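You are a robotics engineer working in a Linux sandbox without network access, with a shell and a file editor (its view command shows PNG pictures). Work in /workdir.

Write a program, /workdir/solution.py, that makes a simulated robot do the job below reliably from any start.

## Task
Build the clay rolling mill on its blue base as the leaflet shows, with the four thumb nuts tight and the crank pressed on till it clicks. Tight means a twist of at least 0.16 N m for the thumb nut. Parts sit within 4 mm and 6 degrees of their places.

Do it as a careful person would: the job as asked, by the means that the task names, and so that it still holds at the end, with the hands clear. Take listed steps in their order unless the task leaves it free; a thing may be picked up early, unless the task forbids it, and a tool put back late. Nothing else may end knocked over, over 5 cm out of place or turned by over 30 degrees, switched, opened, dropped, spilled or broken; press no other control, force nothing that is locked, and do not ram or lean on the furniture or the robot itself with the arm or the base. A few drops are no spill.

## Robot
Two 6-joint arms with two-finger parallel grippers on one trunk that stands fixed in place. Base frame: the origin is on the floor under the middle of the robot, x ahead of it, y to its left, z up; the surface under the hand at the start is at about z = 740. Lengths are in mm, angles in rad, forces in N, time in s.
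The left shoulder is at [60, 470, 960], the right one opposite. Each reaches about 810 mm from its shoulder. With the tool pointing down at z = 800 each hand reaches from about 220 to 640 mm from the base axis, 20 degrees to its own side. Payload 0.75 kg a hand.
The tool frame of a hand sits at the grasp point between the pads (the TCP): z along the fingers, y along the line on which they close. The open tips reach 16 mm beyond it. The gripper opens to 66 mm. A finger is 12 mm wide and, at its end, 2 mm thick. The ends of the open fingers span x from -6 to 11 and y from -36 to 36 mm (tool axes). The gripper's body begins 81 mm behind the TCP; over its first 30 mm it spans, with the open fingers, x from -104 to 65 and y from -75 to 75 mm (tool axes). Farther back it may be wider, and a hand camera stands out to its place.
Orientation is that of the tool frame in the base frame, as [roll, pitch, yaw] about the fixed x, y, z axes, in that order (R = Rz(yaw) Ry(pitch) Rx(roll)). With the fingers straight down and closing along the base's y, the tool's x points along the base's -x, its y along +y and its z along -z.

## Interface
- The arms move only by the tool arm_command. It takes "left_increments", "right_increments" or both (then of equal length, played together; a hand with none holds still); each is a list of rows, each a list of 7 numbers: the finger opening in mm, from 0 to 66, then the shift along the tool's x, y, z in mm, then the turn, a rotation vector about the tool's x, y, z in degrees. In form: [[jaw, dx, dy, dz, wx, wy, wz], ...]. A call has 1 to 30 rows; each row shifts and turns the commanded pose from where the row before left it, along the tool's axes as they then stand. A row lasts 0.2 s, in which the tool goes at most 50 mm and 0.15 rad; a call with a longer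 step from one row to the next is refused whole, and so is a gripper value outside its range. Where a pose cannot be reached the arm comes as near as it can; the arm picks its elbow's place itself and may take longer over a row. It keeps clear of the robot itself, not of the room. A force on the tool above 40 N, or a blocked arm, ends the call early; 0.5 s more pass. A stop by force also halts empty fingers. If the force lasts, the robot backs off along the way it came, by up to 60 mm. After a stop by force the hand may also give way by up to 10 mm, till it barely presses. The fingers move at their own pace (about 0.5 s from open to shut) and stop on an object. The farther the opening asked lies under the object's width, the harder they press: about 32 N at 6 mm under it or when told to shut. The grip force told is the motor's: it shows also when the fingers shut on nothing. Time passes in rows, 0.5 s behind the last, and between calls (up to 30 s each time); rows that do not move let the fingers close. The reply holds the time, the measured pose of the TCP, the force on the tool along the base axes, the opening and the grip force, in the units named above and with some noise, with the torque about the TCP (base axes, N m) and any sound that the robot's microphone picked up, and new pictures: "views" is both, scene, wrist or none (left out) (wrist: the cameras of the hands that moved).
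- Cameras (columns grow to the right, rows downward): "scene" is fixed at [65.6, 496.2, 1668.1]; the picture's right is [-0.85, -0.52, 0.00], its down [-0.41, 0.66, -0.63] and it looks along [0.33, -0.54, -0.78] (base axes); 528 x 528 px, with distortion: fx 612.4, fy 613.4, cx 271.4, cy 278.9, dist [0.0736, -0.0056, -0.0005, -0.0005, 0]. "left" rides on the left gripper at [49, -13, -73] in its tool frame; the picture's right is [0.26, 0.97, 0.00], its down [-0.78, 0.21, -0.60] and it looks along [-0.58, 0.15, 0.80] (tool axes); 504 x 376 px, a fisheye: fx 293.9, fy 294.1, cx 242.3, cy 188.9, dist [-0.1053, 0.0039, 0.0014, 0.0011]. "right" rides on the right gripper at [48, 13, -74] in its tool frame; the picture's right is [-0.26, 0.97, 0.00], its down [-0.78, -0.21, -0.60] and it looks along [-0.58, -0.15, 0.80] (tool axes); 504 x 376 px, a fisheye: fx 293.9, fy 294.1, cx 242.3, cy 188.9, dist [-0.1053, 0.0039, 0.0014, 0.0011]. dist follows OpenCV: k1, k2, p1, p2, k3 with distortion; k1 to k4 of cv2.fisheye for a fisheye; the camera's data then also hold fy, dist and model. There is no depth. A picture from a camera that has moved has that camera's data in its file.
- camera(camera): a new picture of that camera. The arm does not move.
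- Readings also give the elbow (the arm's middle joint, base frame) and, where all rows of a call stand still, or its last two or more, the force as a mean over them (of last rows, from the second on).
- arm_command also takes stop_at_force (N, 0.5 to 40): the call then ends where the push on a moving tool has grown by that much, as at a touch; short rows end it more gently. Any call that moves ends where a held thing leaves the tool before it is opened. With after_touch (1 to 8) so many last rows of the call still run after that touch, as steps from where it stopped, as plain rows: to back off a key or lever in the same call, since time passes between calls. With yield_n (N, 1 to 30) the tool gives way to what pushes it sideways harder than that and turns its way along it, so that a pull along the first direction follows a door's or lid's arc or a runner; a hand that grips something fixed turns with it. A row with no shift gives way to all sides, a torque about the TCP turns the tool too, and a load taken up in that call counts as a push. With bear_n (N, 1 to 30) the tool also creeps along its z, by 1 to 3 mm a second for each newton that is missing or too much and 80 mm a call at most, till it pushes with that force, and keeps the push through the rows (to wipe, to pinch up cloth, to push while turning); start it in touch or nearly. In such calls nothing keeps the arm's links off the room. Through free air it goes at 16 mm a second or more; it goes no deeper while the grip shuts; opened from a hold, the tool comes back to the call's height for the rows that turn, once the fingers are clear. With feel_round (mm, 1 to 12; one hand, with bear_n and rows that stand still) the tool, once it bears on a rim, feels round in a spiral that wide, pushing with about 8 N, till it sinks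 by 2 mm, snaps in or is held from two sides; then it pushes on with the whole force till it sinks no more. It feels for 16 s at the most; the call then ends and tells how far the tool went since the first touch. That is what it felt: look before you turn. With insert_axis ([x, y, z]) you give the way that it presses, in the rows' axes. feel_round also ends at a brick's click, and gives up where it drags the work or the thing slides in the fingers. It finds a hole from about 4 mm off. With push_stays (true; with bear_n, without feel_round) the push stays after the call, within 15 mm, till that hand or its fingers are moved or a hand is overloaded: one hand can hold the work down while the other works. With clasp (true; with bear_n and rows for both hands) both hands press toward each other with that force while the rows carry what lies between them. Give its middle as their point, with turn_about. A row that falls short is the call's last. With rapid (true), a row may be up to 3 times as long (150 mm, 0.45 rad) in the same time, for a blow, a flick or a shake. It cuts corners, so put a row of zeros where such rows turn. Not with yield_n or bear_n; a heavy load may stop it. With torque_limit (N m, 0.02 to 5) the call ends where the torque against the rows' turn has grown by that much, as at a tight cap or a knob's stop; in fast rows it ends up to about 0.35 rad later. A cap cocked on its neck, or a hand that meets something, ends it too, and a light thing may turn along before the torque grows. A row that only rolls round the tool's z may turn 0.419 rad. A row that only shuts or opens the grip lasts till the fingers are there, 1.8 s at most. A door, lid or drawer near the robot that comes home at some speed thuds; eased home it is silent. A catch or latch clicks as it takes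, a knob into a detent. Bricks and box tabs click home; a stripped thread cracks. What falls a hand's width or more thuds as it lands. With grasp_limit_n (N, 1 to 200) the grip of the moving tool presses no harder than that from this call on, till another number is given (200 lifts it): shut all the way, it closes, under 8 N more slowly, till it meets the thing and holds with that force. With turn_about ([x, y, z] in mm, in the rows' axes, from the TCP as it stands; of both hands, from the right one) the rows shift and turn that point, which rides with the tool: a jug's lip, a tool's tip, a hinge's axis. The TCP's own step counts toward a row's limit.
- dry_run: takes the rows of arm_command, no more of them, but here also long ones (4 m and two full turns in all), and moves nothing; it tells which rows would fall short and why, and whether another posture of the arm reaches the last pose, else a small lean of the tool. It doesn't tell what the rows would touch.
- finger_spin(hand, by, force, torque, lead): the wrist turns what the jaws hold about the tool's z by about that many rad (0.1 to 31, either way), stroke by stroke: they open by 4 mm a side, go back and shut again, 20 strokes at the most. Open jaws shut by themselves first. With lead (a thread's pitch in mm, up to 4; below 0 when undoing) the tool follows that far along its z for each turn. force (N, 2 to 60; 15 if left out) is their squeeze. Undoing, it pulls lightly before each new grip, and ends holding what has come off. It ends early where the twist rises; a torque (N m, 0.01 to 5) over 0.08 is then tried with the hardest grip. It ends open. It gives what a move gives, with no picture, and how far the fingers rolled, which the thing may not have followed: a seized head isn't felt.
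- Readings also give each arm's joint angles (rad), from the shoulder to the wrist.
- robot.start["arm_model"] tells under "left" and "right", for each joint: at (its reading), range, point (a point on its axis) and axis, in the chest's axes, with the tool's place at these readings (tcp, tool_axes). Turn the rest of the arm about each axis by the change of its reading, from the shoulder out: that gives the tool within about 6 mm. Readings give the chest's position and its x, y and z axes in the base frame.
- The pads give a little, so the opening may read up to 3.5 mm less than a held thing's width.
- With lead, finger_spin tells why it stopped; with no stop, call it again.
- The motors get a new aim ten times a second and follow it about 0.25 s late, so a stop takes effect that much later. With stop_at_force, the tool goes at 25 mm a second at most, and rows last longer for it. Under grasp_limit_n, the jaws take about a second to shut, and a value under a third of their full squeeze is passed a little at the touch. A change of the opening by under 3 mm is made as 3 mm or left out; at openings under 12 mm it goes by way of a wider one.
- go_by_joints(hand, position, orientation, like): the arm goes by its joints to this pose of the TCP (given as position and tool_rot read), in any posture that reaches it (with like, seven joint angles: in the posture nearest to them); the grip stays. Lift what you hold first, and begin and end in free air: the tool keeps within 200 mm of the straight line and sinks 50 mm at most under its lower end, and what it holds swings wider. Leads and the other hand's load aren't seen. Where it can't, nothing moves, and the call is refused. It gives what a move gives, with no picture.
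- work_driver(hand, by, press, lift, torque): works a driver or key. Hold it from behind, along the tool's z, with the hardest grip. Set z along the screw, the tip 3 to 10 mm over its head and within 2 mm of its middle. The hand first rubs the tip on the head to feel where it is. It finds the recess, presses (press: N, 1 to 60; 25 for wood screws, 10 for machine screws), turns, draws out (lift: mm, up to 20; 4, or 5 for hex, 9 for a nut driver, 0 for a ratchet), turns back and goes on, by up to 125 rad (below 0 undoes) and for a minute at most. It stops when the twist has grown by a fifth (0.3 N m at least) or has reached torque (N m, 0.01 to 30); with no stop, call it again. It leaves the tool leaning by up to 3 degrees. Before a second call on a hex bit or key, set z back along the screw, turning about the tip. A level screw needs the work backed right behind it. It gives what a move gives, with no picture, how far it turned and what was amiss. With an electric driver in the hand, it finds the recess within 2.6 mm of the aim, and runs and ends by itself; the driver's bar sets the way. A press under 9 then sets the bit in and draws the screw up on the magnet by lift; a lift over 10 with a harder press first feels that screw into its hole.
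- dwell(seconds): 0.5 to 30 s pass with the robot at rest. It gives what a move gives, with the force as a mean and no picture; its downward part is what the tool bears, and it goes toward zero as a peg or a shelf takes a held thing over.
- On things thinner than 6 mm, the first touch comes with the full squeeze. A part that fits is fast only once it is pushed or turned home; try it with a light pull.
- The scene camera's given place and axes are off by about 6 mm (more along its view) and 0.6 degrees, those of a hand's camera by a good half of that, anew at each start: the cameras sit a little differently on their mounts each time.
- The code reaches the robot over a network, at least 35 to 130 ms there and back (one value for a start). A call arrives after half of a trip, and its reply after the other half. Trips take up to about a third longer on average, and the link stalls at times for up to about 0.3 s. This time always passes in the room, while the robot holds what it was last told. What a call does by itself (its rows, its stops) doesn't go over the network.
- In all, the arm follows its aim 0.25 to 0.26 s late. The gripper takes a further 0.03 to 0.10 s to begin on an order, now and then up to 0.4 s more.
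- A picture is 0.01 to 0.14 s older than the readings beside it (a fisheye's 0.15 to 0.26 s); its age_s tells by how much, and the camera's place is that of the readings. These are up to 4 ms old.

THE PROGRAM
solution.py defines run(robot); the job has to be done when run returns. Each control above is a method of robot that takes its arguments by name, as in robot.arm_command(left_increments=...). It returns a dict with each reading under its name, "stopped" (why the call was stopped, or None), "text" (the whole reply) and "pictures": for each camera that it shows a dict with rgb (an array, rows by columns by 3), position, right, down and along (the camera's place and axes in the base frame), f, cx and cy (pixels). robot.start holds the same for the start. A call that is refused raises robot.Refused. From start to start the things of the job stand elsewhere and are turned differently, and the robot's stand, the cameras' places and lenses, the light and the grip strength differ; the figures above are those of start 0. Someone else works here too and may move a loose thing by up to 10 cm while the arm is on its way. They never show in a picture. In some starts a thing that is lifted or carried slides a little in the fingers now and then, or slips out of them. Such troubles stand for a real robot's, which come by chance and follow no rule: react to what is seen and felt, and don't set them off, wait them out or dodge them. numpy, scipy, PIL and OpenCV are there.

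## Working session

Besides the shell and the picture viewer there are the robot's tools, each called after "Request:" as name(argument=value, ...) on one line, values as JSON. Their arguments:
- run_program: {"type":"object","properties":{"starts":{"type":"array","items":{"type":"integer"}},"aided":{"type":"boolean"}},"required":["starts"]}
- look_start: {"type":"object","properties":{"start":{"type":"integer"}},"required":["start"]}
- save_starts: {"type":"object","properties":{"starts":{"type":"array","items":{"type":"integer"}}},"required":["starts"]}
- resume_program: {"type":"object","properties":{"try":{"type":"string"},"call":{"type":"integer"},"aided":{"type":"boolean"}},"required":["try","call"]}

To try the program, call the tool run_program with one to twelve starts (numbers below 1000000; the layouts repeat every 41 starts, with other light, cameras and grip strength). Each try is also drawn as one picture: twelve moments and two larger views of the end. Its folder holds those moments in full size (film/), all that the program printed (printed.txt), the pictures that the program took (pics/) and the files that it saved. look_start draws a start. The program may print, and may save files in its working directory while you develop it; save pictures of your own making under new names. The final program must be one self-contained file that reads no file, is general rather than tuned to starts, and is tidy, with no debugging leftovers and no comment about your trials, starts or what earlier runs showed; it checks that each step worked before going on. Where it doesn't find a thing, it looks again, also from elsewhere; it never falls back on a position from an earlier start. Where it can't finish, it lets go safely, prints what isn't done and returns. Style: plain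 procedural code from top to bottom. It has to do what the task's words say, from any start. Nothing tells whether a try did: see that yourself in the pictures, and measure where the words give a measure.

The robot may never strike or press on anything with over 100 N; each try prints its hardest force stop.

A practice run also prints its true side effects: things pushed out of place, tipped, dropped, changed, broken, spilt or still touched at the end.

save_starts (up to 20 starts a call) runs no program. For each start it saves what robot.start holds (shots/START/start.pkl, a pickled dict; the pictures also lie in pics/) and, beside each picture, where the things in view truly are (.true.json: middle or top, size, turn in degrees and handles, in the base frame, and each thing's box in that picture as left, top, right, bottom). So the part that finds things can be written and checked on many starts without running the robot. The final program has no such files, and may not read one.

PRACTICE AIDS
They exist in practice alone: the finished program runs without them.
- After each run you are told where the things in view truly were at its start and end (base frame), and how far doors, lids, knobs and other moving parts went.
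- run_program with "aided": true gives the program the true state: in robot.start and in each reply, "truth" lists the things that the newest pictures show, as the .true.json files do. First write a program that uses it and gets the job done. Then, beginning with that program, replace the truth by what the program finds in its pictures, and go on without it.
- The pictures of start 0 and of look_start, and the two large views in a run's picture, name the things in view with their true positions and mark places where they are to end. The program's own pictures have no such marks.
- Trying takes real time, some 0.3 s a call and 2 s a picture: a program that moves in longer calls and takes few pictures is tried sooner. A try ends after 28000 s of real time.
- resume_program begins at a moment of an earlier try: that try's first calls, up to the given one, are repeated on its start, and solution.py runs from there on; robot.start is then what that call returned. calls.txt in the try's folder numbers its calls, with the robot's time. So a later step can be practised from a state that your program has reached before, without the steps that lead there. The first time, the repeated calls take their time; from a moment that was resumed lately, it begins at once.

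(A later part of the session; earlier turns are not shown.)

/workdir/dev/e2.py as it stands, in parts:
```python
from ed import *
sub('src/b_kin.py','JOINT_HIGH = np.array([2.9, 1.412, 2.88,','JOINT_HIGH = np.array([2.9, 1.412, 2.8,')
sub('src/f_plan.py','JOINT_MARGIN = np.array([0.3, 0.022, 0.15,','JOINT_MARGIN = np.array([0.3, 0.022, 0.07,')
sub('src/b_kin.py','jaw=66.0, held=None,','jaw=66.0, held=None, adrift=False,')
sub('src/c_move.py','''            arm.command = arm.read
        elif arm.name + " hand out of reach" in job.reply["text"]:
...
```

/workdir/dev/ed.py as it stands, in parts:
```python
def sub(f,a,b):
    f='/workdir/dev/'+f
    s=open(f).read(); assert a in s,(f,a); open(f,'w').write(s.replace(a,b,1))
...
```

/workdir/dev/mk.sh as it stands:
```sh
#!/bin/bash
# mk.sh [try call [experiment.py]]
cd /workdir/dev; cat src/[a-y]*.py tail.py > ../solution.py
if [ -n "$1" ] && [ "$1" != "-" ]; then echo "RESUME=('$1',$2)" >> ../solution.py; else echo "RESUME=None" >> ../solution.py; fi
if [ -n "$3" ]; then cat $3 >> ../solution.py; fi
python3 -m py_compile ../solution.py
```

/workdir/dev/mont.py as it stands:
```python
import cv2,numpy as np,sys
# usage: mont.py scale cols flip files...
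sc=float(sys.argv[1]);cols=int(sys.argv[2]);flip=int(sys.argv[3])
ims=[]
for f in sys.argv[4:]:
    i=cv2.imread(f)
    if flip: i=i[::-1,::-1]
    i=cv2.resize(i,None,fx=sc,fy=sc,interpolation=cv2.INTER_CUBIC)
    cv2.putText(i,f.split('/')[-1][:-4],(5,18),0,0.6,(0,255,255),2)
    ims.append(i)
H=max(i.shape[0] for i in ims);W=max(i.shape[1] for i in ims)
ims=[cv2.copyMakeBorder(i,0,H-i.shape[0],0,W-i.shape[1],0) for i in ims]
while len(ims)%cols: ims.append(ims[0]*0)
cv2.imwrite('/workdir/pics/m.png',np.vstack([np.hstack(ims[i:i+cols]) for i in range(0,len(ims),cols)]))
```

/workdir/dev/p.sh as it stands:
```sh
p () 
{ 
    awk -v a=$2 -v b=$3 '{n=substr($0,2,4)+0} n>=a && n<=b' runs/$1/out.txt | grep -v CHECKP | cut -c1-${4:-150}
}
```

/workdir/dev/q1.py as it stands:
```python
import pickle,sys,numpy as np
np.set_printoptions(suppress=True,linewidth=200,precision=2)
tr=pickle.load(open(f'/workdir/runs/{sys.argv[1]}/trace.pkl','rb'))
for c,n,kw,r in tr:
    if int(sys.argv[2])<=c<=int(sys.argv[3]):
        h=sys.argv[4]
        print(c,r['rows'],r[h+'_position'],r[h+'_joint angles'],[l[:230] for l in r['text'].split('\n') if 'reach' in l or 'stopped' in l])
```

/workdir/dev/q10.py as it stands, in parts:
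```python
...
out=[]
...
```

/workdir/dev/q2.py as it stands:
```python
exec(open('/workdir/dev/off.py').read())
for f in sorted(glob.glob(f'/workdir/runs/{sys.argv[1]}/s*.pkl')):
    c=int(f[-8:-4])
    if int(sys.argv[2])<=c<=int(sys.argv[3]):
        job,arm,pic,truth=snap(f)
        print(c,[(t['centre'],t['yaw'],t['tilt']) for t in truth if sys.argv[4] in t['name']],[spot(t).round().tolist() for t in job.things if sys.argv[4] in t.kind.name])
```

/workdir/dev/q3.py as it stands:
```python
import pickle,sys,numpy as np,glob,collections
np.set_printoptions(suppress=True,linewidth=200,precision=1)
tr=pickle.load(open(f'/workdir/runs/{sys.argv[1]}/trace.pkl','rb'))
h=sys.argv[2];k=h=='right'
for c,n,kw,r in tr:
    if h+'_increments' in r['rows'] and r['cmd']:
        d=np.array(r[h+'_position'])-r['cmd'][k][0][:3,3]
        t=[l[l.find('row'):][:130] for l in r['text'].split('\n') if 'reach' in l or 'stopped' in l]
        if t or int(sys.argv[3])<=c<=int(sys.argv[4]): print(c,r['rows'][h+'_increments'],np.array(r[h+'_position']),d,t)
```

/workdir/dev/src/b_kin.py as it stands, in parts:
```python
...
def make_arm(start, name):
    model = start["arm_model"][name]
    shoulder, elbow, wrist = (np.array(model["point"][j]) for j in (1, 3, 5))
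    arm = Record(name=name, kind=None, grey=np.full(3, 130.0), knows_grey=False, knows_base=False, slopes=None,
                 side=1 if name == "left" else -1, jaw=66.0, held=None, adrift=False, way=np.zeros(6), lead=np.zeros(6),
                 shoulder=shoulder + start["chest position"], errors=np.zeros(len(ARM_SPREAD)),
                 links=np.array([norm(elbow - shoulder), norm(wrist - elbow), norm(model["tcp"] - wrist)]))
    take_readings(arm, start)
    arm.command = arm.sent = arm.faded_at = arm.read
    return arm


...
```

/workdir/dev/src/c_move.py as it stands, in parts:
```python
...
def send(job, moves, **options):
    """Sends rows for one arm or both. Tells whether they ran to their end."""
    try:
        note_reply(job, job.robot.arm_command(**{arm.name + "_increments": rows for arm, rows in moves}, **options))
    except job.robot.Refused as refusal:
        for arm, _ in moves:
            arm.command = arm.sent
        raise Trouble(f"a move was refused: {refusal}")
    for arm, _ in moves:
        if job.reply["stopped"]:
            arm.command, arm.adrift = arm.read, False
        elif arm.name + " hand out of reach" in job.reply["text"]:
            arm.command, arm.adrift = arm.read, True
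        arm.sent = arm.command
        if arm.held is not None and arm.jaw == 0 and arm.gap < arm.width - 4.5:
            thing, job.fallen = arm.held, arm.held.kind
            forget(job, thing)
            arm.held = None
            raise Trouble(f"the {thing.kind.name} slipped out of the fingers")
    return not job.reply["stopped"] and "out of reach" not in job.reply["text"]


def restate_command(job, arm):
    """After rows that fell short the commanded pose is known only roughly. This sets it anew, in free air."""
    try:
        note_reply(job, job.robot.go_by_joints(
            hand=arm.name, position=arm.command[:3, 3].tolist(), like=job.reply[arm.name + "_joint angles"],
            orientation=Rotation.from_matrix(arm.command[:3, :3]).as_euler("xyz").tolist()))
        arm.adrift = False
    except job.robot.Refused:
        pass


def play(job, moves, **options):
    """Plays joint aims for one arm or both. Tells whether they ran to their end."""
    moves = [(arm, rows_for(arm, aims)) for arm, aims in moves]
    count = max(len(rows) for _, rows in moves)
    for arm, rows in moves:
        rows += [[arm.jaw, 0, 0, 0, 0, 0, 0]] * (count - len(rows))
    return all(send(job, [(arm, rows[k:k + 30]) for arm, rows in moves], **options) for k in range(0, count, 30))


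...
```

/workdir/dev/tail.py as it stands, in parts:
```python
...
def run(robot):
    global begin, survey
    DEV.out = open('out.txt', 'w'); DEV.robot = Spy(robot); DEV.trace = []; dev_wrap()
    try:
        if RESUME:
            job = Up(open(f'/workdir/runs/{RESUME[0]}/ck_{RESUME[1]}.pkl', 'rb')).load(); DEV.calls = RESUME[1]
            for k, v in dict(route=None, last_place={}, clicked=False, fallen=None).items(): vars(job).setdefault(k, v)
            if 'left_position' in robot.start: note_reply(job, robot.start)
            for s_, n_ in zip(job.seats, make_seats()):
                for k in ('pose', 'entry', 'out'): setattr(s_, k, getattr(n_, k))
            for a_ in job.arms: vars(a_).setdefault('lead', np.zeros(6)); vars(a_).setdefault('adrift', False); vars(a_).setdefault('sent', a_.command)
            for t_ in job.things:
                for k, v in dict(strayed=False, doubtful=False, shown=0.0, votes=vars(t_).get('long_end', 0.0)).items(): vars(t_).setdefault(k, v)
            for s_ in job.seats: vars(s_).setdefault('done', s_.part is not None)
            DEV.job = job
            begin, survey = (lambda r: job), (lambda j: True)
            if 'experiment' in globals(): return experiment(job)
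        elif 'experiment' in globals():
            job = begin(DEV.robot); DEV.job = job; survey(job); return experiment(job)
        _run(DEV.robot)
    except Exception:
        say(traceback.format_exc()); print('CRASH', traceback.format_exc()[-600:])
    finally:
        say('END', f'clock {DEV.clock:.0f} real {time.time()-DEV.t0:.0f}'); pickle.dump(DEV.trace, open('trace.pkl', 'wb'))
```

```bash
cd /workdir/dev; cat > e3.py <<'E'
from ed import *
sub('src/b_kin.py',' adrift=False,','')
sub('src/c_move.py','''        if job.reply["stopped"]:
            arm.command, arm.adrift = arm.read, False
        elif arm.name + " hand out of reach" in job.reply["text"]:
            arm.command, arm.adrift = arm.read, True
''','''        if job.reply["stopped"] or arm.name + " hand out of reach" in job.reply["text"]:
            arm.command = arm.read
''')
s=open('src/c_move.py').read();a=s.index('def restate_command');b=s.index('def play(');open('src/c_move.py','w').write(s[:a]+s[b:])
sub('tail.py'," vars(a_).setdefault('adrift', False);","")
E
python3 e3.py; cd ..; dev/mk.sh; cp -r dev/src dev/src_041; cat > dev/sum.sh <<'E'
#!/bin/bash
# sum.sh run : one line per start with troubles
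for d in /workdir/runs/$1_start*; do echo "== $(basename $d) $(grep END $d/out.txt | cut -c1-40) $(head -c 200 $d/printed.txt)"; grep -E "TROUBLE|FALLEN|Error" $d/out.txt | sed 's/  */ /g; s/TROUBLE //; s/ \[(.*//' | cut -c1-${2:-100} | head -${3:-8} | tr '\n' ';'; echo; done
E
chmod +x dev/sum.sh
```

```text
(no output)
```

Request:
run_program(starts=[3,10,15,17,18,19,20,23], aided=true)

```text
start 3: the program ran to its end; ended at 1385 s after 950 calls; force stops 1, the hardest at 40 N; side effects: none; picture: runs/041_start3/film.png
truly, at the start (base frame, mm): bearing block middle [343.0, 196.0, 755.0], turned 79.0 degrees; bearing block middle [502.0, -350.0, 755.0], turned -118.0 degrees; spacer block middle [343.0, 381.0, 758.0], turned 32.0 degrees; spacer block middle [315.0, -320.0, 758.0], turned -13.0 degrees; cap block middle [595.0, 278.0, 755.0], turned -174.0 degrees; cap block middle [613.0, -50.0, 755.0], turned -168.0 degrees; idle roller middle [447.0, 323.0, 762.0], turned 168.0 degrees; drive roller middle [513.0, 298.0, 762.0], turned 167.0 degrees; feed board middle [508.0, -138.0, 775.0], turned -62.0 degrees; feed board middle [543.0, -276.0, 775.0], turned 0.0 degrees; thumb nut middle [310.0, -31.0, 749.0], turned -45.0 degrees; thumb nut middle [342.0, 281.0, 749.0], turned -83.0 degrees; thumb nut middle [396.0, -181.0, 749.0], turned 81.0 degrees; thumb nut middle [400.0, -82.0, 749.0], turned 127.0 degrees; hand crank middle [399.0, -293.0, 751.0], turned -24.0 degrees; rolling mill base middle [470.0, 50.0, 803.0], turned -90.0 degrees
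truly, at the end (base frame, mm): bearing block middle [335.0, 111.0, 771.0], turned 92.0 degrees; bearing block middle [339.0, -21.0, 771.0], turned 91.0 degrees; spacer block middle [335.0, 111.0, 804.0], turned 91.0 degrees; spacer block middle [338.0, -22.0, 804.0], turned -89.0 degrees; cap block middle [335.0, 110.0, 838.0], turned -89.0 degrees; cap block middle [339.0, -22.0, 838.0], turned 91.0 degrees; idle roller middle [337.0, 46.0, 785.0], turned 1.0 degrees; drive roller middle [337.0, 36.0, 822.0], turned -179.0 degrees; feed board middle [381.0, 45.0, 782.0], turned -89.0 degrees; feed board middle [291.0, 43.0, 782.0], turned 91.0 degrees; thumb nut middle [307.0, 110.0, 862.0], turned -67.0 degrees; thumb nut middle [361.0, 111.0, 862.0], turned -109.0 degrees; thumb nut middle [311.0, -22.0, 862.0], turned 91.0 degrees; thumb nut middle [365.0, -21.0, 862.0], turned 40.0 degrees; hand crank middle [337.0, -63.0, 800.0], turned -179.0 degrees; square window wall middle [345.0, -552.0, 778.0], turned 0.0 degrees

start 10: the program ran to its end; ended at 1381 s after 875 calls; force stops 0; side effects: none; picture: runs/041_start10/film.png
truly, at the start (base frame, mm): bearing block middle [316.0, 196.0, 755.0], turned -90.0 degrees; bearing block middle [310.0, -336.0, 755.0], turned 156.0 degrees; spacer block middle [361.0, 271.0, 758.0], turned -95.0 degrees; spacer block middle [623.0, -304.0, 758.0], turned 134.0 degrees; cap block middle [419.0, 406.0, 755.0], turned -108.0 degrees; cap block middle [464.0, -108.0, 755.0], turned 137.0 degrees; idle roller middle [473.0, 252.0, 762.0], turned -146.0 degrees; drive roller middle [537.0, 282.0, 762.0], turned -147.0 degrees; feed board middle [581.0, -135.0, 775.0], turned -89.0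 degrees; feed board middle [467.0, -213.0, 775.0], turned 174.0 degrees; thumb nut middle [348.0, -14.0, 749.0], turned 180.0 degrees; thumb nut middle [387.0, 195.0, 749.0], turned -7.0 degrees; thumb nut middle [330.0, -66.0, 749.0], turned 56.0 degrees; thumb nut middle [588.0, 159.0, 749.0], turned 5.0 degrees; hand crank middle [529.0, -313.0, 751.0], turned -29.0 degrees; rolling mill base middle [470.0, 50.0, 803.0], turned -90.0 degrees
truly, at the end (base frame, mm): bearing block middle [336.0, 90.0, 771.0], turned -89.0 degrees; bearing block middle [337.0, -43.0, 771.0], turned 91.0 degrees; spacer block middle [336.0, 90.0, 804.0], turned -89.0 degrees; spacer block middle [337.0, -43.0, 804.0], turned 91.0 degrees; cap block middle [336.0, 90.0, 838.0], turned -89.0 degrees; cap block middle [337.0, -43.0, 838.0], turned 90.0 degrees; idle roller middle [337.0, 21.0, 785.0], turned -180.0 degrees; drive roller middle [336.0, 16.0, 822.0], turned -180.0 degrees; feed board middle [380.0, 24.0, 782.0], turned -89.0 degrees; feed board middle [291.0, 23.0, 782.0], turned -89.0 degrees; thumb nut middle [310.0, -43.0, 862.0], turned 178.0 degrees; thumb nut middle [362.0, 90.0, 862.0], turned -46.0 degrees; thumb nut middle [364.0, -42.0, 862.0], turned 43.0 degrees; thumb nut middle [308.0, 89.0, 862.0], turned -53.0 degrees; hand crank middle [333.0, -84.0, 800.0], turned -180.0 degrees; square window wall middle [345.0, -552.0, 778.0], turned 0.0 degrees

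start 15: the program ran to its end; ended at 2144 s after 1218 calls; force stops 3, the hardest at 40 N; side effects: none; picture: runs/041_start15/film.png
truly, at the start (base frame, mm): bearing block middle [506.0, 388.0, 755.0], turned -143.0 degrees; bearing block middle [376.0, -176.0, 755.0], turned -92.0 degrees; spacer block middle [440.0, 238.0, 758.0], turned 106.0 degrees; spacer block middle [426.0, -305.0, 758.0], turned -92.0 degrees; cap block middle [676.0, 123.0, 755.0], turned 4.0 degrees; cap block middle [369.0, -42.0, 755.0], turned 118.0 degrees; idle roller middle [540.0, 239.0, 762.0], turned -172.0 degrees; drive roller middle [610.0, 238.0, 762.0], turned -173.0 degrees; feed board middle [653.0, -210.0, 775.0], turned -107.0 degrees; feed board middle [616.0, -372.0, 775.0], turned 65.0 degrees; thumb nut middle [374.0, 28.0, 749.0], turned 82.0 degrees; thumb nut middle [533.0, -283.0, 749.0], turned 163.0 degrees; thumb nut middle [482.0, -132.0, 749.0], turned -52.0 degrees; thumb nut middle [450.0, -196.0, 749.0], turned 55.0 degrees; hand crank middle [435.0, -407.0, 751.0], turned -9.0 degrees; roller rest middle [574.0, 243.0, 746.0], turned -83.0 degrees
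truly, at the end (base frame, mm): bearing block middle [390.0, 0.0, 771.0], turned -108.0 degrees; bearing block middle [350.0, -124.0, 771.0], turned -108.0 degrees; spacer block middle [390.0, 2.0, 804.0], turned 72.0 degrees; spacer block middle [349.0, -125.0, 804.0], turned -108.0 degrees; cap block middle [390.0, 1.0, 838.0], turned 72.0 degrees; cap block middle [349.0, -125.0, 838.0], turned 72.0 degrees; idle roller middle [370.0, -62.0, 785.0], turned -18.0 degrees; drive roller middle [367.0, -71.0, 822.0], turned -18.0 degrees; feed board middle [412.0, -76.0, 782.0], turned -108.0 degrees; feed board middle [327.0, -48.0, 782.0], turned 72.0 degrees; thumb nut middle [364.0, 10.0, 862.0], turned 12.0 degrees; thumb nut middle [705.0, -77.0, 749.0], turned -98.0 degrees; thumb nut middle [415.0, -7.0, 862.0], turned 63.0 degrees; thumb nut middle [374.0, -133.0, 862.0], turned 28.0 degrees; hand crank middle [435.0, -407.0, 751.0], turned -9.0 degrees; square window wall middle [395.0, -602.0, 778.0], turned 0.0 degrees
Stopped, as no hand gets hold of the thumb nut. Not fitted: thumb nut, thumb nut, crank

start 17: the program ran to its end; ended at 1463 s after 924 calls; force stops 1, the hardest at 40 N; side effects: none; picture: runs/041_start17/film.png
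truly, at the start (base frame, mm): bearing block middle [357.0, 224.0, 755.0], turned -84.0 degrees; bearing block middle [323.0, -216.0, 755.0], turned -135.0 degrees; spacer block middle [355.0, 339.0, 758.0], turned -26.0 degrees; spacer block middle [496.0, -304.0, 758.0], turned -20.0 degrees; cap block middle [554.0, 428.0, 755.0], turned 157.0 degrees; cap block middle [338.0, -129.0, 755.0], turned 102.0 degrees; idle roller middle [452.0, 272.0, 762.0], turned 176.0 degrees; drive roller middle [521.0, 256.0, 762.0], turned 175.0 degrees; feed board middle [452.0, -120.0, 775.0], turned -177.0 degrees; feed board middle [602.0, -188.0, 775.0], turned -115.0 degrees; thumb nut middle [591.0, 222.0, 749.0], turned -1.0 degrees; thumb nut middle [612.0, -1.0, 749.0], turned 98.0 degrees; thumb nut middle [559.0, -89.0, 749.0], turned 48.0 degrees; thumb nut middle [350.0, -15.0, 749.0], turned -101.0 degrees; hand crank middle [377.0, -329.0, 751.0], turned -28.0 degrees; rolling mill base middle [470.0, 50.0, 803.0], turned -90.0 degrees
truly, at the end (base frame, mm): bearing block middle [341.0, 88.0, 771.0], turned -90.0 degrees; bearing block middle [340.0, -45.0, 771.0], turned -90.0 degrees; spacer block middle [340.0, 89.0, 804.0], turned -90.0 degrees; spacer block middle [340.0, -45.0, 804.0], turned -90.0 degrees; cap block middle [340.0, 89.0, 838.0], turned 90.0 degrees; cap block middle [339.0, -45.0, 838.0], turned 90.0 degrees; idle roller middle [340.0, 22.0, 785.0], turned 0.0 degrees; drive roller middle [340.0, 14.0, 822.0], turned 180.0 degrees; feed board middle [385.0, 22.0, 782.0], turned -90.0 degrees; feed board middle [295.0, 22.0, 782.0], turned -90.0 degrees; thumb nut middle [367.0, 88.0, 862.0], turned 1.0 degrees; thumb nut middle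 [313.0, 87.0, 862.0], turned 102.0 degrees; thumb nut middle [367.0, -44.0, 862.0], turned 91.0 degrees; thumb nut middle [313.0, -44.0, 862.0], turned -121.0 degrees; hand crank middle [336.0, -85.0, 800.0], turned 180.0 degrees; square window wall middle [345.0, -552.0, 778.0], turned 0.0 degrees

start 18: the program ran to its end; ended at 726 s after 463 calls; force stops 1, the hardest at 40 N; side effects: none; picture: runs/041_start18/film.png
truly, at the start (base frame, mm): bearing block middle [327.0, 110.0, 755.0], turned 44.0 degrees; bearing block middle [352.0, -156.0, 755.0], turned -88.0 degrees; spacer block middle [362.0, 263.0, 758.0], turned -36.0 degrees; spacer block middle [393.0, -227.0, 758.0], turned -16.0 degrees; cap block middle [427.0, 409.0, 755.0], turned -111.0 degrees; cap block middle [589.0, -341.0, 755.0], turned -35.0 degrees; idle roller middle [514.0, 267.0, 762.0], turned -161.0 degrees; drive roller middle [584.0, 280.0, 762.0], turned -162.0 degrees; feed board middle [592.0, -126.0, 775.0], turned 28.0 degrees; feed board middle [529.0, -229.0, 775.0], turned 2.0 degrees; thumb nut middle [468.0, -76.0, 749.0], turned -31.0 degrees; thumb nut middle [473.0, -136.0, 749.0], turned 134.0 degrees; thumb nut middle [299.0, -61.0, 749.0], turned -38.0 degrees; thumb nut middle [629.0, 29.0, 749.0], turned 80.0 degrees; hand crank middle [432.0, -323.0, 751.0], turned 21.0 degrees; rolling mill base middle [470.0, 50.0, 803.0], turned -90.0 degrees
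truly, at the end (base frame, mm): bearing block middle [340.0, 103.0, 771.0], turned 89.0 degrees; bearing block middle [367.0, -157.0, 755.0], turned -89.0 degrees; spacer block middle [362.0, 263.0, 758.0], turned -36.0 degrees; spacer block middle [393.0, -227.0, 758.0], turned -16.0 degrees; cap block middle [427.0, 409.0, 755.0], turned -111.0 degrees; cap block middle [589.0, -341.0, 755.0], turned -35.0 degrees; idle roller middle [514.0, 267.0, 762.0], turned -161.0 degrees; drive roller middle [584.0, 280.0, 762.0], turned -162.0 degrees; feed board middle [592.0, -126.0, 775.0], turned 28.0 degrees; feed board middle [529.0, -229.0, 775.0], turned 2.0 degrees; thumb nut middle [473.0, -136.0, 749.0], turned 134.0 degrees; thumb nut middle [425.0, 197.0, 749.0], turned -14.0 degrees; thumb nut middle [629.0, 29.0, 749.0], turned 80.0 degrees; hand crank middle [432.0, -323.0, 751.0], turned 21.0 degrees; square window wall middle [345.0, -552.0, 778.0], turned 0.0 degrees; door wall middle [345.0, -594.0, 778.0], turned 0.0 degrees
Stopped, as the base is not where it was. Not fitted: bearing block, idle roller, feed board, feed board, spacer, spacer, drive roller, cap, cap, thumb nut, thumb nut, thumb nut, thumb nut, crank

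start 19: the program ran to its end; ended at 1501 s after 970 calls; force stops 2, the hardest at 40 N; side effects: none; picture: runs/041_start19/film.png
truly, at the start (base frame, mm): bearing block middle [605.0, 147.0, 755.0], turned 6.0 degrees; bearing block middle [327.0, -82.0, 755.0], turned 128.0 degrees; spacer block middle [374.0, 220.0, 758.0], turned 116.0 degrees; spacer block middle [318.0, -232.0, 758.0], turned 106.0 degrees; cap block middle [333.0, 315.0, 755.0], turned -46.0 degrees; cap block middle [429.0, -238.0, 755.0], turned 91.0 degrees; idle roller middle [467.0, 286.0, 762.0], turned -169.0 degrees; drive roller middle [537.0, 289.0, 762.0], turned -170.0 degrees; feed board middle [581.0, -127.0, 775.0], turned 65.0 degrees; feed board middle [674.0, -267.0, 775.0], turned 106.0 degrees; thumb nut middle [511.0, 437.0, 749.0], turned -151.0 degrees; thumb nut middle [353.0, 70.0, 749.0], turned -124.0 degrees; thumb nut middle [311.0, 8.0, 749.0], turned -71.0 degrees; thumb nut middle [329.0, -329.0, 749.0], turned -164.0 degrees; hand crank middle [519.0, -354.0, 751.0], turned 6.0 degrees; rolling mill base middle [470.0, 50.0, 803.0], turned -90.0 degrees
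truly, at the end (base frame, mm): bearing block middle [343.0, 112.0, 771.0], turned 87.0 degrees; bearing block middle [337.0, -19.0, 771.0], turned 87.0 degrees; spacer block middle [343.0, 113.0, 804.0], turned 87.0 degrees; spacer block middle [337.0, -20.0, 804.0], turned 87.0 degrees; cap block middle [343.0, 113.0, 838.0], turned -93.0 degrees; cap block middle [337.0, -20.0, 838.0], turned 87.0 degrees; idle roller middle [341.0, 46.0, 785.0], turned -3.0 degrees; drive roller middle [340.0, 38.0, 822.0], turned 178.0 degrees; feed board middle [384.0, 44.0, 782.0], turned 87.0 degrees; feed board middle [294.0, 48.0, 782.0], turned -92.0 degrees; thumb nut middle [370.0, 111.0, 862.0], turned 168.0 degrees; thumb nut middle [316.0, 114.0, 862.0], turned -171.0 degrees; thumb nut middle [363.0, -21.0, 862.0], turned -96.0 degrees; thumb nut middle [309.0, -18.0, 862.0], turned -166.0 degrees; hand crank middle [358.0, -62.0, 826.0], turned -2.0 degrees; square window wall middle [345.0, -552.0, 778.0], turned 0.0 degrees
Stopped, as no hand gets hold of the crank. Not fitted: crank

start 20: the program ran to its end; ended at 1426 s after 899 calls; force stops 2, the hardest at 40 N; side effects: none; picture: runs/041_start20/film.png
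truly, at the start (base frame, mm): bearing block middle [380.0, -94.0, 755.0], turned -37.0 degrees; bearing block middle [298.0, -93.0, 755.0], turned 169.0 degrees; spacer block middle [581.0, 361.0, 758.0], turned -6.0 degrees; spacer block middle [383.0, -222.0, 758.0], turned -112.0 degrees; cap block middle [375.0, 248.0, 755.0], turned 8.0 degrees; cap block middle [319.0, -350.0, 755.0], turned 3.0 degrees; idle roller middle [445.0, 267.0, 762.0], turned 176.0 degrees; drive roller middle [514.0, 251.0, 762.0], turned 175.0 degrees; feed board middle [472.0, -134.0, 775.0], turned 98.0 degrees; feed board middle [506.0, -292.0, 775.0], turned -127.0 degrees; thumb nut middle [597.0, 50.0, 749.0], turned 159.0 degrees; thumb nut middle [316.0, 315.0, 749.0], turned -76.0 degrees; thumb nut middle [589.0, -171.0, 749.0], turned 52.0 degrees; thumb nut middle [580.0, 159.0, 749.0], turned -44.0 degrees; hand crank middle [396.0, -305.0, 751.0], turned -29.0 degrees; rolling mill base middle [470.0, 50.0, 803.0], turned -90.0 degrees
truly, at the end (base frame, mm): bearing block middle [343.0, -13.0, 771.0], turned -89.0 degrees; spacer block middle [340.0, 119.0, 804.0], turned 91.0 degrees; spacer block middle [343.0, -13.0, 804.0], turned -89.0 degrees; cap block middle [341.0, 119.0, 838.0], turned 91.0 degrees; cap block middle [344.0, -14.0, 838.0], turned 91.0 degrees; idle roller middle [342.0, 54.0, 785.0], turned 1.0 degrees; drive roller middle [342.0, 45.0, 822.0], turned -179.0 degrees; feed board middle [387.0, 53.0, 782.0], turned 91.0 degrees; feed board middle [297.0, 51.0, 782.0], turned -89.0 degrees; thumb nut middle [370.0, -13.0, 862.0], turned 149.0 degrees; thumb nut middle [367.0, 119.0, 862.0], turned -97.0 degrees; thumb nut middle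 [316.0, -14.0, 862.0], turned 19.0 degrees; thumb nut middle [313.0, 118.0, 862.0], turned -108.0 degrees; hand crank middle [336.0, -55.0, 802.0], turned -179.0 degrees; square window wall middle [345.0, -552.0, 778.0], turned 0.0 degrees; door wall middle [345.0, -594.0, 778.0], turned 0.0 degrees

start 23: the program ran to its end; ended at 700 s after 373 calls; force stops 0; side effects: none; picture: runs/041_start23/film.png
truly, at the start (base frame, mm): bearing block middle [359.0, 241.0, 755.0], turned -12.0 degrees; bearing block middle [370.0, -384.0, 755.0], turned 104.0 degrees; spacer block middle [285.0, 148.0, 758.0], turned 171.0 degrees; spacer block middle [320.0, -128.0, 758.0], turned 11.0 degrees; cap block middle [400.0, 364.0, 755.0], turned 98.0 degrees; cap block middle [370.0, -239.0, 755.0], turned 56.0 degrees; idle roller middle [524.0, 280.0, 762.0], turned 158.0 degrees; drive roller middle [585.0, 244.0, 762.0], turned 157.0 degrees; feed board middle [587.0, -119.0, 775.0], turned -107.0 degrees; feed board middle [503.0, -233.0, 775.0], turned 2.0 degrees; thumb nut middle [326.0, -12.0, 749.0], turned 128.0 degrees; thumb nut middle [308.0, 65.0, 749.0], turned 8.0 degrees; thumb nut middle [439.0, -102.0, 749.0], turned -126.0 degrees; thumb nut middle [469.0, -153.0, 749.0], turned 16.0 degrees; hand crank middle [326.0, -317.0, 751.0], turned 6.0 degrees; rolling mill base middle [470.0, 50.0, 803.0], turned -90.0 degrees
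truly, at the end (base frame, mm): bearing block middle [335.0, 83.0, 771.0], turned 90.0 degrees; bearing block middle [335.0, -49.0, 771.0], turned 90.0 degrees; spacer block middle [372.0, 431.0, 758.0], turned -90.0 degrees; spacer block middle [320.0, -128.0, 758.0], turned 11.0 degrees; cap block middle [400.0, 364.0, 755.0], turned 98.0 degrees; cap block middle [370.0, -239.0, 755.0], turned 56.0 degrees; idle roller middle [334.0, 18.0, 785.0], turned 0.0 degrees; drive roller middle [586.0, 244.0, 762.0], turned 158.0 degrees; feed board middle [641.0, -169.0, 760.0], turned -86.0 degrees; feed board middle [380.0, 18.0, 782.0], turned 90.0 degrees; thumb nut middle [429.0, 195.0, 749.0], turned 153.0 degrees; thumb nut middle [439.0, -102.0, 749.0], turned -126.0 degrees; thumb nut middle [469.0, -153.0, 749.0], turned 16.0 degrees; hand crank middle [326.0, -317.0, 751.0], turned 6.0 degrees; square window wall middle [345.0, -552.0, 778.0], turned 0.0 degrees; door wall middle [345.0, -594.0, 778.0], turned 0.0 degrees
Stopped, as no hand gets hold of the feed board. Not fitted: feed board, spacer, spacer, drive roller, cap, cap, thumb nut, thumb nut, thumb nut, thumb nut, crank
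```

```bash
cd /workdir; dev/sum.sh 041
```

```text
== 041_start10 [ 875] END clock 1381 real 1103 
[ 749] the thumb nut slipped out of the fingers;[ 757] FALLEN thumb nut [ 317. -141. 749.] thumb nut#197@[ 317. -141. 740.]up[0. 0. 1.]v0.0;
== 041_start15 [1218] END clock 2144 real 1948 Stopped, as no hand gets hold of the thumb nut. Not fitted: thumb nut, thumb nut, crank
[ 139] the bearing block is not where it was;[ 145] FALLEN bearing block [512. 390. 755.] bearing block#245@[445. 376. 740.]up[-0. -0. 1.]v3.0;[ 251] the base is not where it was;[ 808] the thumb nut does not sit in its place;[ 845] the thumb nut does not sit in its place;[ 974] the thumb nut does not sit in its place;[ 980] FALLEN thumb nut [711. -79. 749.] None;[ 990] FALLEN thumb nut [ 362. -169. 755.] None;
== 041_start17 [ 924] END clock 1463 real 1100 
[ 590] the thumb nut does not come down on the table;
== 041_start18 [ 463] END clock 726 real 591 Stopped, as the base is not where it was. Not fitted: bearing block, idle roller, feed board, feed board, spacer, spacer, drive roller, cap, cap, thumb nut, thumb nut, thumb nut, thumb nut, crank
[ 181] the base is not where it was;[ 204] the base is not where it was;[ 226] the base is not where it was;[ 246] the base is not where it was;[ 268] the base is not where it was;[ 290] the base is not where it was;[ 309] the base is not where it was;[ 328] the base is not where it was;
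== 041_start19 [ 970] END clock 1501 real 1162 Stopped, as no hand gets hold of the crank. Not fitted: crank
[ 97] the bearing block slipped out of the fingers;[ 105] FALLEN bearing block [327. -85. 755.] bearing block#140@[327. -84. 740.]up[-0. 0. 1.]v3.5;[ 927] the crank does not sit in its place;[ 935] FALLEN crank [423. -92. 755.] None;[ 969] FALLEN crank [396. -52. 755.] crank#161@[339. -38. 822.]up[ 0.1 -0.1 1. ]v0.0;[ 969] no hand gets hold of the crank;[ 969] no hand gets hold of the crank;[ 969] no hand gets hold of the crank;
== 041_start20 [ 899] END clock 1426 real 1107 
[ 204] the feed board is not where it was;[ 210] FALLEN feed board [ 475. -138. 775.] feed board#116@[483. -73. 740.]up[0. 0. 1.]v0.0;[ 381] the cap slipped out of the fingers;[ 389] FALLEN cap [380. 248. 755.] cap#142@[380. 248. 740.]up[0. 0. 1.]v4.0;[ 399] the cap slipped out of the fingers;[ 407] FALLEN cap [368. 190. 755.] cap#168@[368. 190. 740.]up[0. 0. 1.]v3.5;
== 041_start23 [ 373] END clock 700 real 554 Stopped, as no hand gets hold of the feed board. Not fitted: feed board, spacer, spacer, drive roller, cap, cap, thumb nut, thumb nut, thumb nut, thumb nut, crank
[ 247] the feed board is not where it was;[ 294] FALLEN feed board [ 667. -158. 755.] feed board#208@[ 624. -169. 748.]up[-0.9 0. 0.3]v0.0;[ 294] no hand gets hold of the feed board;[ 300] FALLEN feed board [ 657. -167. 760.] feed board#235@[ 624. -169. 748.]up[-0.9 0. 0.3]v0.0;[ 300] no hand gets hold of the feed board;[ 306] FALLEN feed board [ 657. -167. 760.] feed board#262@[ 624. -170. 748.]up[-0.9 0. 0.3]v0.0;[ 306] no hand gets hold of the feed board;[ 312] FALLEN feed board [ 657. -167. 759.] feed board#289@[ 624. -170. 748.]up[-0.9 0. 0.3]v0.0;
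== 041_start3 [ 950] END clock 1385 real 1115 
[ 460] the drive roller is not where it was;[ 466] FALLEN drive roller [513. 303. 761.] drive roller#142@[512. 314. 762.]up[0.1 0. 1. ]v1.9;
```

```bash
cd /workdir; . dev/p.sh; p 041_start18 160 204 170 | grep -v -E "grip|feed " | head -50
```

```text
[ 160]       look l gap26.4 bas55:1.0/0.9/s1.2 spa58:0.9/1.0/s1.7 bea60:1.0/1.0/s1.4
[ 160]   SEATED bearing block seen True [ 0.5  0.6 -0.9 -0.1  0.1 -0.2]
[ 160] fill_seat seat:bearing block[  0.  -66.2  16. ]
[ 160]   take bearing block#79@[ 345. -155.  740.] way(right c2.0 lean10 at[ 0.  0. 31.] jaw34)
[ 161]     !! arm_command stopped: stopped in row 5 (left hand): the force on the tool passed its limit at 40 N (the readings | stops so far: 1, the hardest at 40 N
[ 163]     look r gap33.7 bas55:0.8/0.8/s3.4 spa87:0.9/1.0/s3.0 bea79:1.0/1.0/s3.9
[ 165]     look r gap33.7 spa87:0.8/0.9/s1.7 bea79:1.0/1.0/s2.2 thu70:1.0/1.0/s0.7
[ 169]     settle [-0.5 -1.3 -1.3] [-0.   0.4  0. ] F [ 6.6  6.3 -8.2]
[ 175]     settle [-0.1 -0.1 -0.7] [-0.4  0.5 -0.1] F [ 4.4  5.3 -9.9]
[ 178]     look r gap19.4 bas55:0.8/0.8/s4.5 spa87:1.0/0.9/s1.8 bea79:1.0/0.9/s0.4 HELD  [ 5.7 -0.  30.7]
[ 178]     fit_part right seat:bearing block[  0.  -66.2  16. ]
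[ 181]       look r gap19.4 bea79:1.0/1.0/s0.3 HELD  [ 5.6 -0.  30.7]
[ 181]       TROUBLE the base is not where it was
[ 181] set_down right [ 345.3 -155.1  740. ]
[ 183]   look r gap19.4 spa87:1.0/0.9/s0.8 bas55:0.7/0.6/s4.6 bea79:1.0/0.8/s0.2 HELD  [ 5.7 -0.  30.7]
[ 186]   settle [-0.2  1.2  0. ] [ 0.1 -0.6  0.2] F [-5.1 -7.7  3.9]
[ 190]   look r gap30.4 bas55:0.8/0.7/s2.2 spa87:1.0/0.8/s1.7 bea79:1.0/1.0/s2.7
[ 190] fill_seat seat:bearing block[  0.  -66.2  16. ]
[ 190]   take bearing block#79@[ 347. -155.  740.] way(right c2.1 lean10 at[ 0.  0. 31.] jaw34)
[ 192]     look r gap34.3 bas55:0.8/0.8/s4.0 spa87:1.0/0.9/s2.0 bea79:1.0/1.0/s1.8
[ 194]     look r gap34.3 spa87:0.9/1.0/s1.4 bea79:1.0/0.8/s2.0 thu70:1.0/1.0/s0.9
[ 197]     settle [-0.2  0.1 -0.3] [ 0.4  0.1 -0.1] F [3.9 3.2 5.8]
[ 199]     settle [ 0.1 -0.1 -0.2] [0.  0.2 0.1] F [ -9.6 -10.3   4.2]
[ 202]     look r gap19.4 bas55:0.8/0.7/s2.9 spa87:1.0/0.8/s1.2 bea79:1.0/0.9/s0.5 HELD  [ 5.9  0.1 30.5]
[ 202]     fit_part right seat:bearing block[  0.  -66.2  16. ]
[ 204]       look r gap19.4 bea79:1.0/0.9/s0.4 HELD  [ 5.8  0.1 30.6]
[ 204]       TROUBLE the base is not where it was
[ 204] set_down right [ 346.9 -155.2  740.1]
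```

```bash
cd /workdir; export OMP_NUM_THREADS=1; python3 dev/q2.py 041_start18 150 190 base | cut -c1-150; python3 dev/q1.py 041_start18 159 162 left | cut -c1-330; cd runs/041_start18; python3 ../../dev/mont.py 0.66 2 0 v0160.jpg v0163.jpg v0178.jpg v0181.jpg
```

```text
160 [([343.0, 28.0, 803.0], -90.0, 0)] [[336.0, 30.0, 740.0]]
163 [([339.0, 38.0, 803.0], -91.0, 0)] [[336.0, 30.0, 740.0]]
165 [([339.0, 38.0, 803.0], -91.0, 0)] [[336.0, 31.0, 740.0]]
178 [([339.0, 38.0, 803.0], -91.0, 0)] [[336.0, 31.0, 740.0]]
181 [([339.0, 38.0, 803.0], -91.0, 0)] [[335.0, 31.0, 740.0]]
183 [([339.0, 38.0, 803.0], -91.0, 0)] [[336.0, 31.0, 740.0]]
190 [([339.0, 38.0, 803.0], -91.0, 0)] [[335.0, 31.0, 740.0]]
159 {'left_increments': 4} [329.9, 96.4, 817.7] [0.998, 0.454, 0.0, 1.813, -0.199, 0.656, 1.127] []
160 {'left_increments': 1} [329.8, 96.7, 817.8] [0.998, 0.454, 0.0, 1.813, -0.199, 0.656, 1.127] []
161 {'left_increments': 17} [321.6, 103.6, 859.9] [1.002, 0.339, 0.0, 1.836, -0.168, 0.738, 1.091] ['stopped in row 5 (left hand): the force on the tool passed its limit at 40 N (the readings are from after the stop); the commanded pose is now the measured one']
162 {'right_increments': 15} [321.2, 103.8, 858.9] [1.002, 0.34, 0.0, 1.836, -0.168, 0.735, 1.091] []
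```

View /workdir/pics/m.png

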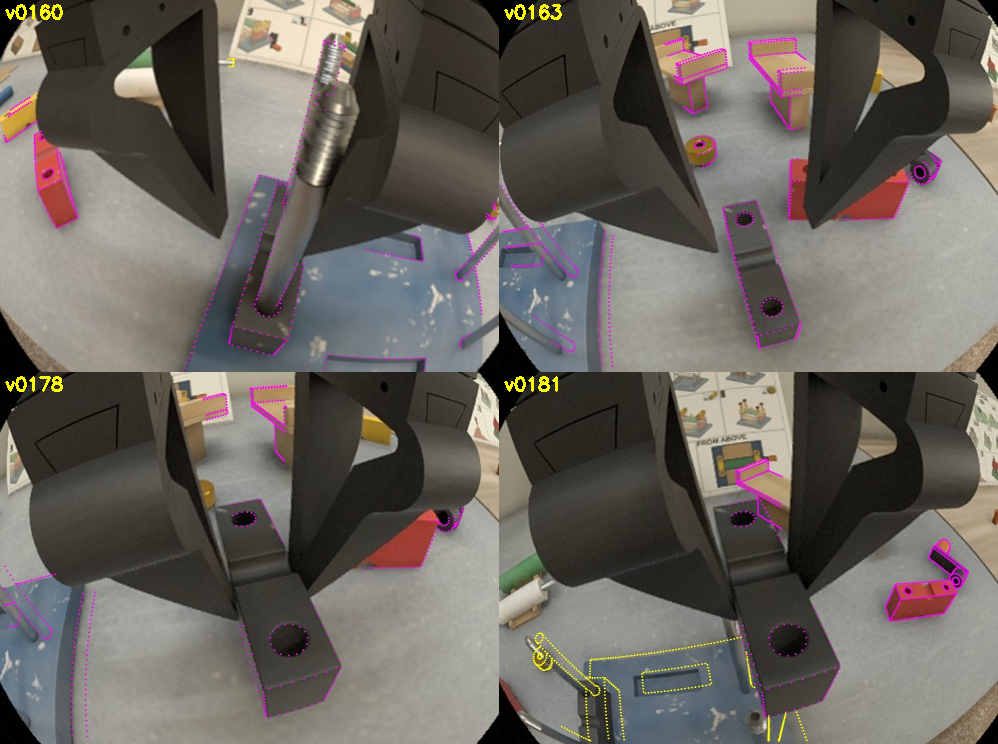

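```bash
cd /workdir; export OMP_NUM_THREADS=1; . dev/p.sh; grep -n -E "draw_base|!! arm" runs/041_start15/out.txt | grep -v -E "CHECK|heard|snap" | cut -c1-150 | head; p 041_start15 170 262 150 | grep -v -E "grip|feed |settle" | tail -32; python3 dev/q2.py 041_start15 150 300 base | cut -c1-100 | uniq -f1 -w 30
```

```text
63:[ 106]     draw_base [[521.9  -2.3 740. ] [387. -20. 740.]]
143:[ 234]     !! arm_command stopped: stopped in row 5 (right hand): the force on the tool passed its limit at 40 N (the reading | stops so far: 1, t
541:[ 785]           !! arm_command stopped: stopped in row 1 (right hand): the held thing left the tool; the commanded pose is now the | stops so far
625:[ 901]         !! arm_command stopped: stopped in row 1 (right hand): the force on the tool passed its limit at 40 N (the reading | stops so far: 
736:[1067]   !! arm_command stopped: stopped in row 4 (right hand): the force on the tool passed its limit at 40 N (the reading | stops so far: 3, the
737:[1068]   !! arm_command stopped: stopped in row 2 (right hand): the held thing left the tool; the commanded pose is now the | stops so far: 3, the
765:[1100]       !! arm_command stopped: stopped in row 4 (right hand): the held thing left the tool; the commanded pose is now the | stops so far: 3,
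797:[1135]       !! arm_command stopped: stopped in row 4 (right hand): the held thing left the tool; the commanded pose is now the | stops so far: 3,
819:[1157]       !! arm_command stopped: stopped in row 6 (right hand): the held thing left the tool; the commanded pose is now the | stops so far: 3,
[ 171]       look l gap19.4 bas107:1.0/1.0/s1.6 bea245:1.0/1.0/s0.4 HELD  [ 5.8 -0.  30.8]
[ 174]       lower_part left seat:bearing block[ 0.  66.2 16. ] 96.0
[ 193]       look l gap26.5 bas107:1.0/1.0/s1.6 thu118:1.0/1.0/s0.4 thu124:1.0/1.0/s0.4 bea245:1.0/1.0/s1.3
[ 193]   SEATED bearing block seen True [-0.5  0.3  0.  -0.2  0.2 -0.5]
[ 193] fill_seat seat:bearing block[  0.  -66.2  16. ]
[ 193]   take bearing block#149@[ 377. -177.  740.] way(right c2.0 lean10 at[ 0.  0. 31.] jaw34)
[ 196]     look r gap33.5 bas107:0.9/1.0/s1.5 bea149:1.0/1.0/s1.6 thu169:1.0/1.0/s1.1
[ 198]     look r gap33.5 spa164:1.0/1.0/s1.6 bea149:1.0/0.9/s2.9 thu169:1.0/0.9/s1.0
[ 208]     look r gap19.4 bas107:1.0/1.0/s1.7 spa164:1.0/1.0/s1.2 bea149:1.0/0.9/s0.4 HELD  [ 5.9 -0.1 29.7]
[ 208]     fit_part right seat:bearing block[  0.  -66.2  16. ]
[ 210]       look r gap19.4 bas107:1.0/1.0/s1.1 bea149:1.0/0.9/s0.8 HELD  [ 5.8 -0.2 29.8]
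[ 213]       look r gap19.4 bas107:1.0/1.0/s1.7 bea149:1.0/0.9/s0.5 HELD  [ 5.8 -0.2 29.8]
[ 216]       lower_part right seat:bearing block[  0.  -66.2  16. ] 96.0
[ 233]       look r gap27.3 bas107:1.0/1.0/s3.1 bea149:1.0/1.0/s1.4 bea245:1.0/0.9/s1.9
[ 233]   SEATED bearing block seen True [-0.3  0.4 -1.1 -0.1 -0.5 -0.3]
[ 233] fill_seat seat:idle roller[ 0.  0. 46.]
[ 233]   take idle roller#123@[544. 239. 762.] way(left c2.6 lean-10 at[0. 0. 8.] jaw46)
[ 234]     !! arm_command stopped: stopped in row 5 (right hand): the force on the tool passed its limit at 40 N (the reading | stops so far: 1, the h
[ 236]     look l gap46.4 idl123:1.0/1.0/s1.1 spa116:1.0/0.9/s1.1 thu124:1.0/1.0/s0.2
[ 238]     look l gap46.4 idl123:0.8/1.0/s1.0 spa116:1.0/0.9/s1.3 thu124:1.0/1.0/s0.5
[ 248]     look l gap31.1 spa116:1.0/0.9/s1.2 thu124:1.0/1.0/s0.7 idl123:0.6/0.9/s0.4 HELD  [-1.4 -0.   7.1]
[ 248]     fit_part left seat:idle roller[ 0.  0. 46.]
[ 251]       look l gap31.3 idl123:0.8/1.0/s1.8 HELD  [-1.4 -0.   6.8]
[ 251]       TROUBLE the base is not where it was
[ 251] set_down left [544.3 238.6 762. ]
[ 254]   look l gap31.3 dri122:0.8/1.0/s1.5 spa116:1.0/1.0/s1.6 idl123:0.9/0.9/s0.5 HELD  [-1.4 -0.   6.8]
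[ 259]   look l gap42.1 dri122:0.8/1.0/s1.3 idl123:1.0/1.0/s0.9 spa116:1.0/1.0/s1.0
[ 259] fill_seat seat:idle roller[ 0.  0. 46.]
[ 262]   look r gap65.9 bas107:0.9/1.0/s3.1
[ 262]   take idle roller#123@[544. 237. 762.] way(left c2.9 lean-10 at[0. 0. 8.] jaw46)
162 [] [[388.0, -20.0, 740.0]]
164 [([387.0, -20.0, 803.0], -90.0, 0)] [[388.0, -20.0, 740.0]]
233 [([386.0, -22.0, 803.0], -90.0, 0)] [[389.0, -20.0, 740.0]]
236 [] [[389.0, -20.0, 740.0]]
248 [] [[389.0, -21.0, 740.0]]
251 [([381.0, -32.0, 803.0], -91.0, 0)] [[389.0, -21.0, 740.0]]
254 [] [[389.0, -21.0, 740.0]]
262 [([381.0, -32.0, 803.0], -91.0, 0)] [[389.0, -21.0, 740.0]]
265 [] [[382.0, -33.0, 740.0]]
275 [([381.0, -32.0, 803.0], -91.0, 0)] [[382.0, -33.0, 740.0]]
289 [] [[383.0, -33.0, 740.0]]
```

```bash
cd /workdir; export OMP_NUM_THREADS=1; . dev/p.sh; p 041_start15 760 810 150 | grep -v -E "roll |grip" | tail -28; python3 dev/q2.py 041_start15 300 1000 base | awk '{k=$2 $3 $5; if(k!=l && $2!="[]")print; if($2!="[]")l=k}' | cut -c1-100 | head -12
```

```text
[ 760]         settle [ 0.1 -0.5  0.2] [-0.4  0.1 -0.7] F [ 7.9  9.1 -5.9]
[ 765]         look r gap37.3 bas107:0.6/1.0/s1.2 dri122:0.9/1.0/s1.0 fee160:0.9/0.9/s1.8 fee172:1.0/1.0/s1.5 spa116:0.4/0.9/s0.6 spa164:0.9/1.0/s1.5 
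[ 766]         settle [ 0.4 -1.   0.3] [ 0.3 -0.3  0. ] F [ 0.8 -0.8  4.6]
[ 771]         look r gap36.7 bas107:0.8/0.9/s1.3 dri122:0.9/1.0/s0.8 fee160:1.0/0.9/s1.6 fee172:1.0/1.0/s0.7 spa116:0.5/0.9/s0.8 spa164:1.0/1.0/s1.6 
[ 774]         settle [-2.2 -1.  -1.9] [-0.9  0.7 -0. ] F [13.9 15.5 -3.3]
[ 785]           !! arm_command stopped: stopped in row 1 (right hand): the held thing left the tool; the commanded pose is now the | stops so far: 1,
[ 790]         look r gap36.7 dri122:0.8/0.7/s4.4 spa116:0.5/0.8/s2.9 cap126:1.0/0.9/s3.9 thu169:1.0/0.6/s1.0
[ 794]         settle [1.6 0.8 3.3] [ 0.3  0.3 -0.3] F [-12.2 -14.1  -1.9]
[ 804]       look r gap36.7 thu124:1.0/0.7/s3.4
[ 804]       refit thumb nut [-4.3 -3.1  1.8  2.  -2.1 -0.5] 0.92
[ 806]       look r gap65.6 cap126:1.0/0.9/s4.4 thu118:1.0/0.9/s0.9 thu124:1.0/0.9/s3.1
[ 806]       refit thumb nut [-4.3 -2.  -1.5  1.7 -0.8 -0.3] 0.97
[ 808]       look r gap65.6 
[ 808]       refit thumb nut [-1.8 -1.7 -0.8  0.3 -9.3  0. ] 0.93
[ 808]       TROUBLE the thumb nut does not sit in its place
[ 808] fill_seat seat:thumb nut[ 27.  -66.2 113. ]
[ 808]   return_to_seat seat:thumb nut[ 27.  -66.2 113. ]
[ 810]     look r gap41.6 cap126:1.0/0.8/s3.1 thu124:1.0/0.9/s2.5
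[ 810]     refit thumb nut [-3.4 -0.8 -0.1  4.8 -4.9 -0.2] 0.90
307 [([381.0, -32.0, 803.0], -91.0, 0)] [[383.0, -33.0, 740.0]]
790 [([378.0, -35.0, 803.0], -93.0, 0)] [[383.0, -33.0, 740.0]]
841 [([377.0, -36.0, 803.0], -94.0, 0)] [[382.0, -32.0, 740.0]]
947 [([377.0, -43.0, 803.0], -98.0, 0)] [[382.0, -32.0, 740.0]]
```

```bash
cd /workdir; export OMP_NUM_THREADS=1; . dev/p.sh; p 041_start15 766 792 110 | grep -v look | sed 's/  */ /g' | tr '\n' ';' | cut -c1-1500; echo; python3 dev/q3.py 041_start15 right 770 789 | awk '$1>=770 && $1<=789' | cut -c1-70; cd runs/041_start15; python3 ../../dev/mont.py 0.66 2 0 v0771.jpg v0790.jpg
```

```text
[ 766] settle [ 0.4 -1. 0.3] [ 0.3 -0.3 0. ] F [ 0.8 -0.8 4.6];[ 767] grip r 0 gap 24.8 force 33.0;[ 768] roll True 159.8 tz 0.01;[ 769] grip r 37 gap 36.7 force 0.0;[ 770] roll True -159.6 tz 0.03;[ 774] settle [-2.2 -1. -1.9] [-0.9 0.7 -0. ] F [13.9 15.5 -3.3];[ 775] grip r 0 gap 24.6 force 33.3;[ 776] roll False -78.5 tz -0.17;[ 777] roll True -76.9 tz 0.26;[ 778] roll True -74.2 tz 0.22;[ 779] roll True -70.1 tz -0.01;[ 780] roll True -67.2 tz 0.07;[ 781] roll True -64.4 tz 0.1;[ 782] roll True -62.0 tz 0.18;[ 783] roll True -59.4 tz 0.29;[ 784] roll True -55.2 tz 0.0;[ 785] !! arm_command stopped: stopped in row 1 (right hand): the held thing left the tool; the comm;[ 785] roll False -52.4 tz 0.05;[ 786] roll True -49.9 tz 0.07;[ 787] roll True -46.9 tz 0.06;[ 788] grip r 37 gap 37.0 force 0.0;[ 789] roll True -158.6 tz -0.31;

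770 14 [405.2 -95.1 868.8] [-2.6 -0.  -5.2] []
771 1 [405.1 -95.3 868.9] [-2.7 -0.2 -5.1] []
772 1 [406.  -94.2 869.7] [-5.7 -0.8 -8.1] []
773 1 [409.6 -92.1 873.4] [ -5.3  -1.3 -26.6] []
774 1 [409.6 -92.5 874.4] [ -1.6  -0.5 -21.9] []
775 1 [409.5 -92.4 874.5] [ -1.7  -0.4 -21.8] []
776 28 [411.3 -99.9 874. ] [  0.1  -7.9 -22.3] ['row 8 (right hand): t
777 1 [ 411.5 -100.1  874. ] [ 0.2 -0.2  0. ] []
778 1 [ 411.5 -100.8  873.8] [ 0.2 -0.9 -0.2] []
779 1 [ 411.5 -101.8  873.6] [ 0.2 -1.9 -0.4] []
780 1 [ 411.1 -102.6  873.6] [-0.2 -2.7 -0.4] []
781 1 [ 410.9 -103.5  873.3] [-0.4 -3.6 -0.7] []
782 1 [ 410.9 -104.   873.2] [-0.4 -4.1 -0.8] []
783 1 [ 411.  -104.6  873.4] [-0.3 -4.7 -0.6] []
784 1 [ 410.4 -105.8  873.1] [-0.9 -5.9 -0.9] []
785 1 [ 415.8 -110.6  873.1] [  4.5 -10.7  -0.9] ['row 1 (right hand):
786 1 [ 416.1 -110.7  873. ] [ 0.3 -0.1 -0.1] []
787 1 [ 415.9 -111.   873. ] [ 0.1 -0.4 -0.1] []
788 1 [ 416.6 -110.9  873.3] [ 0.8 -0.3  0.2] []
789 5 [ 428.3 -115.6  875.8] [12.5 -5.   2.7] []
```

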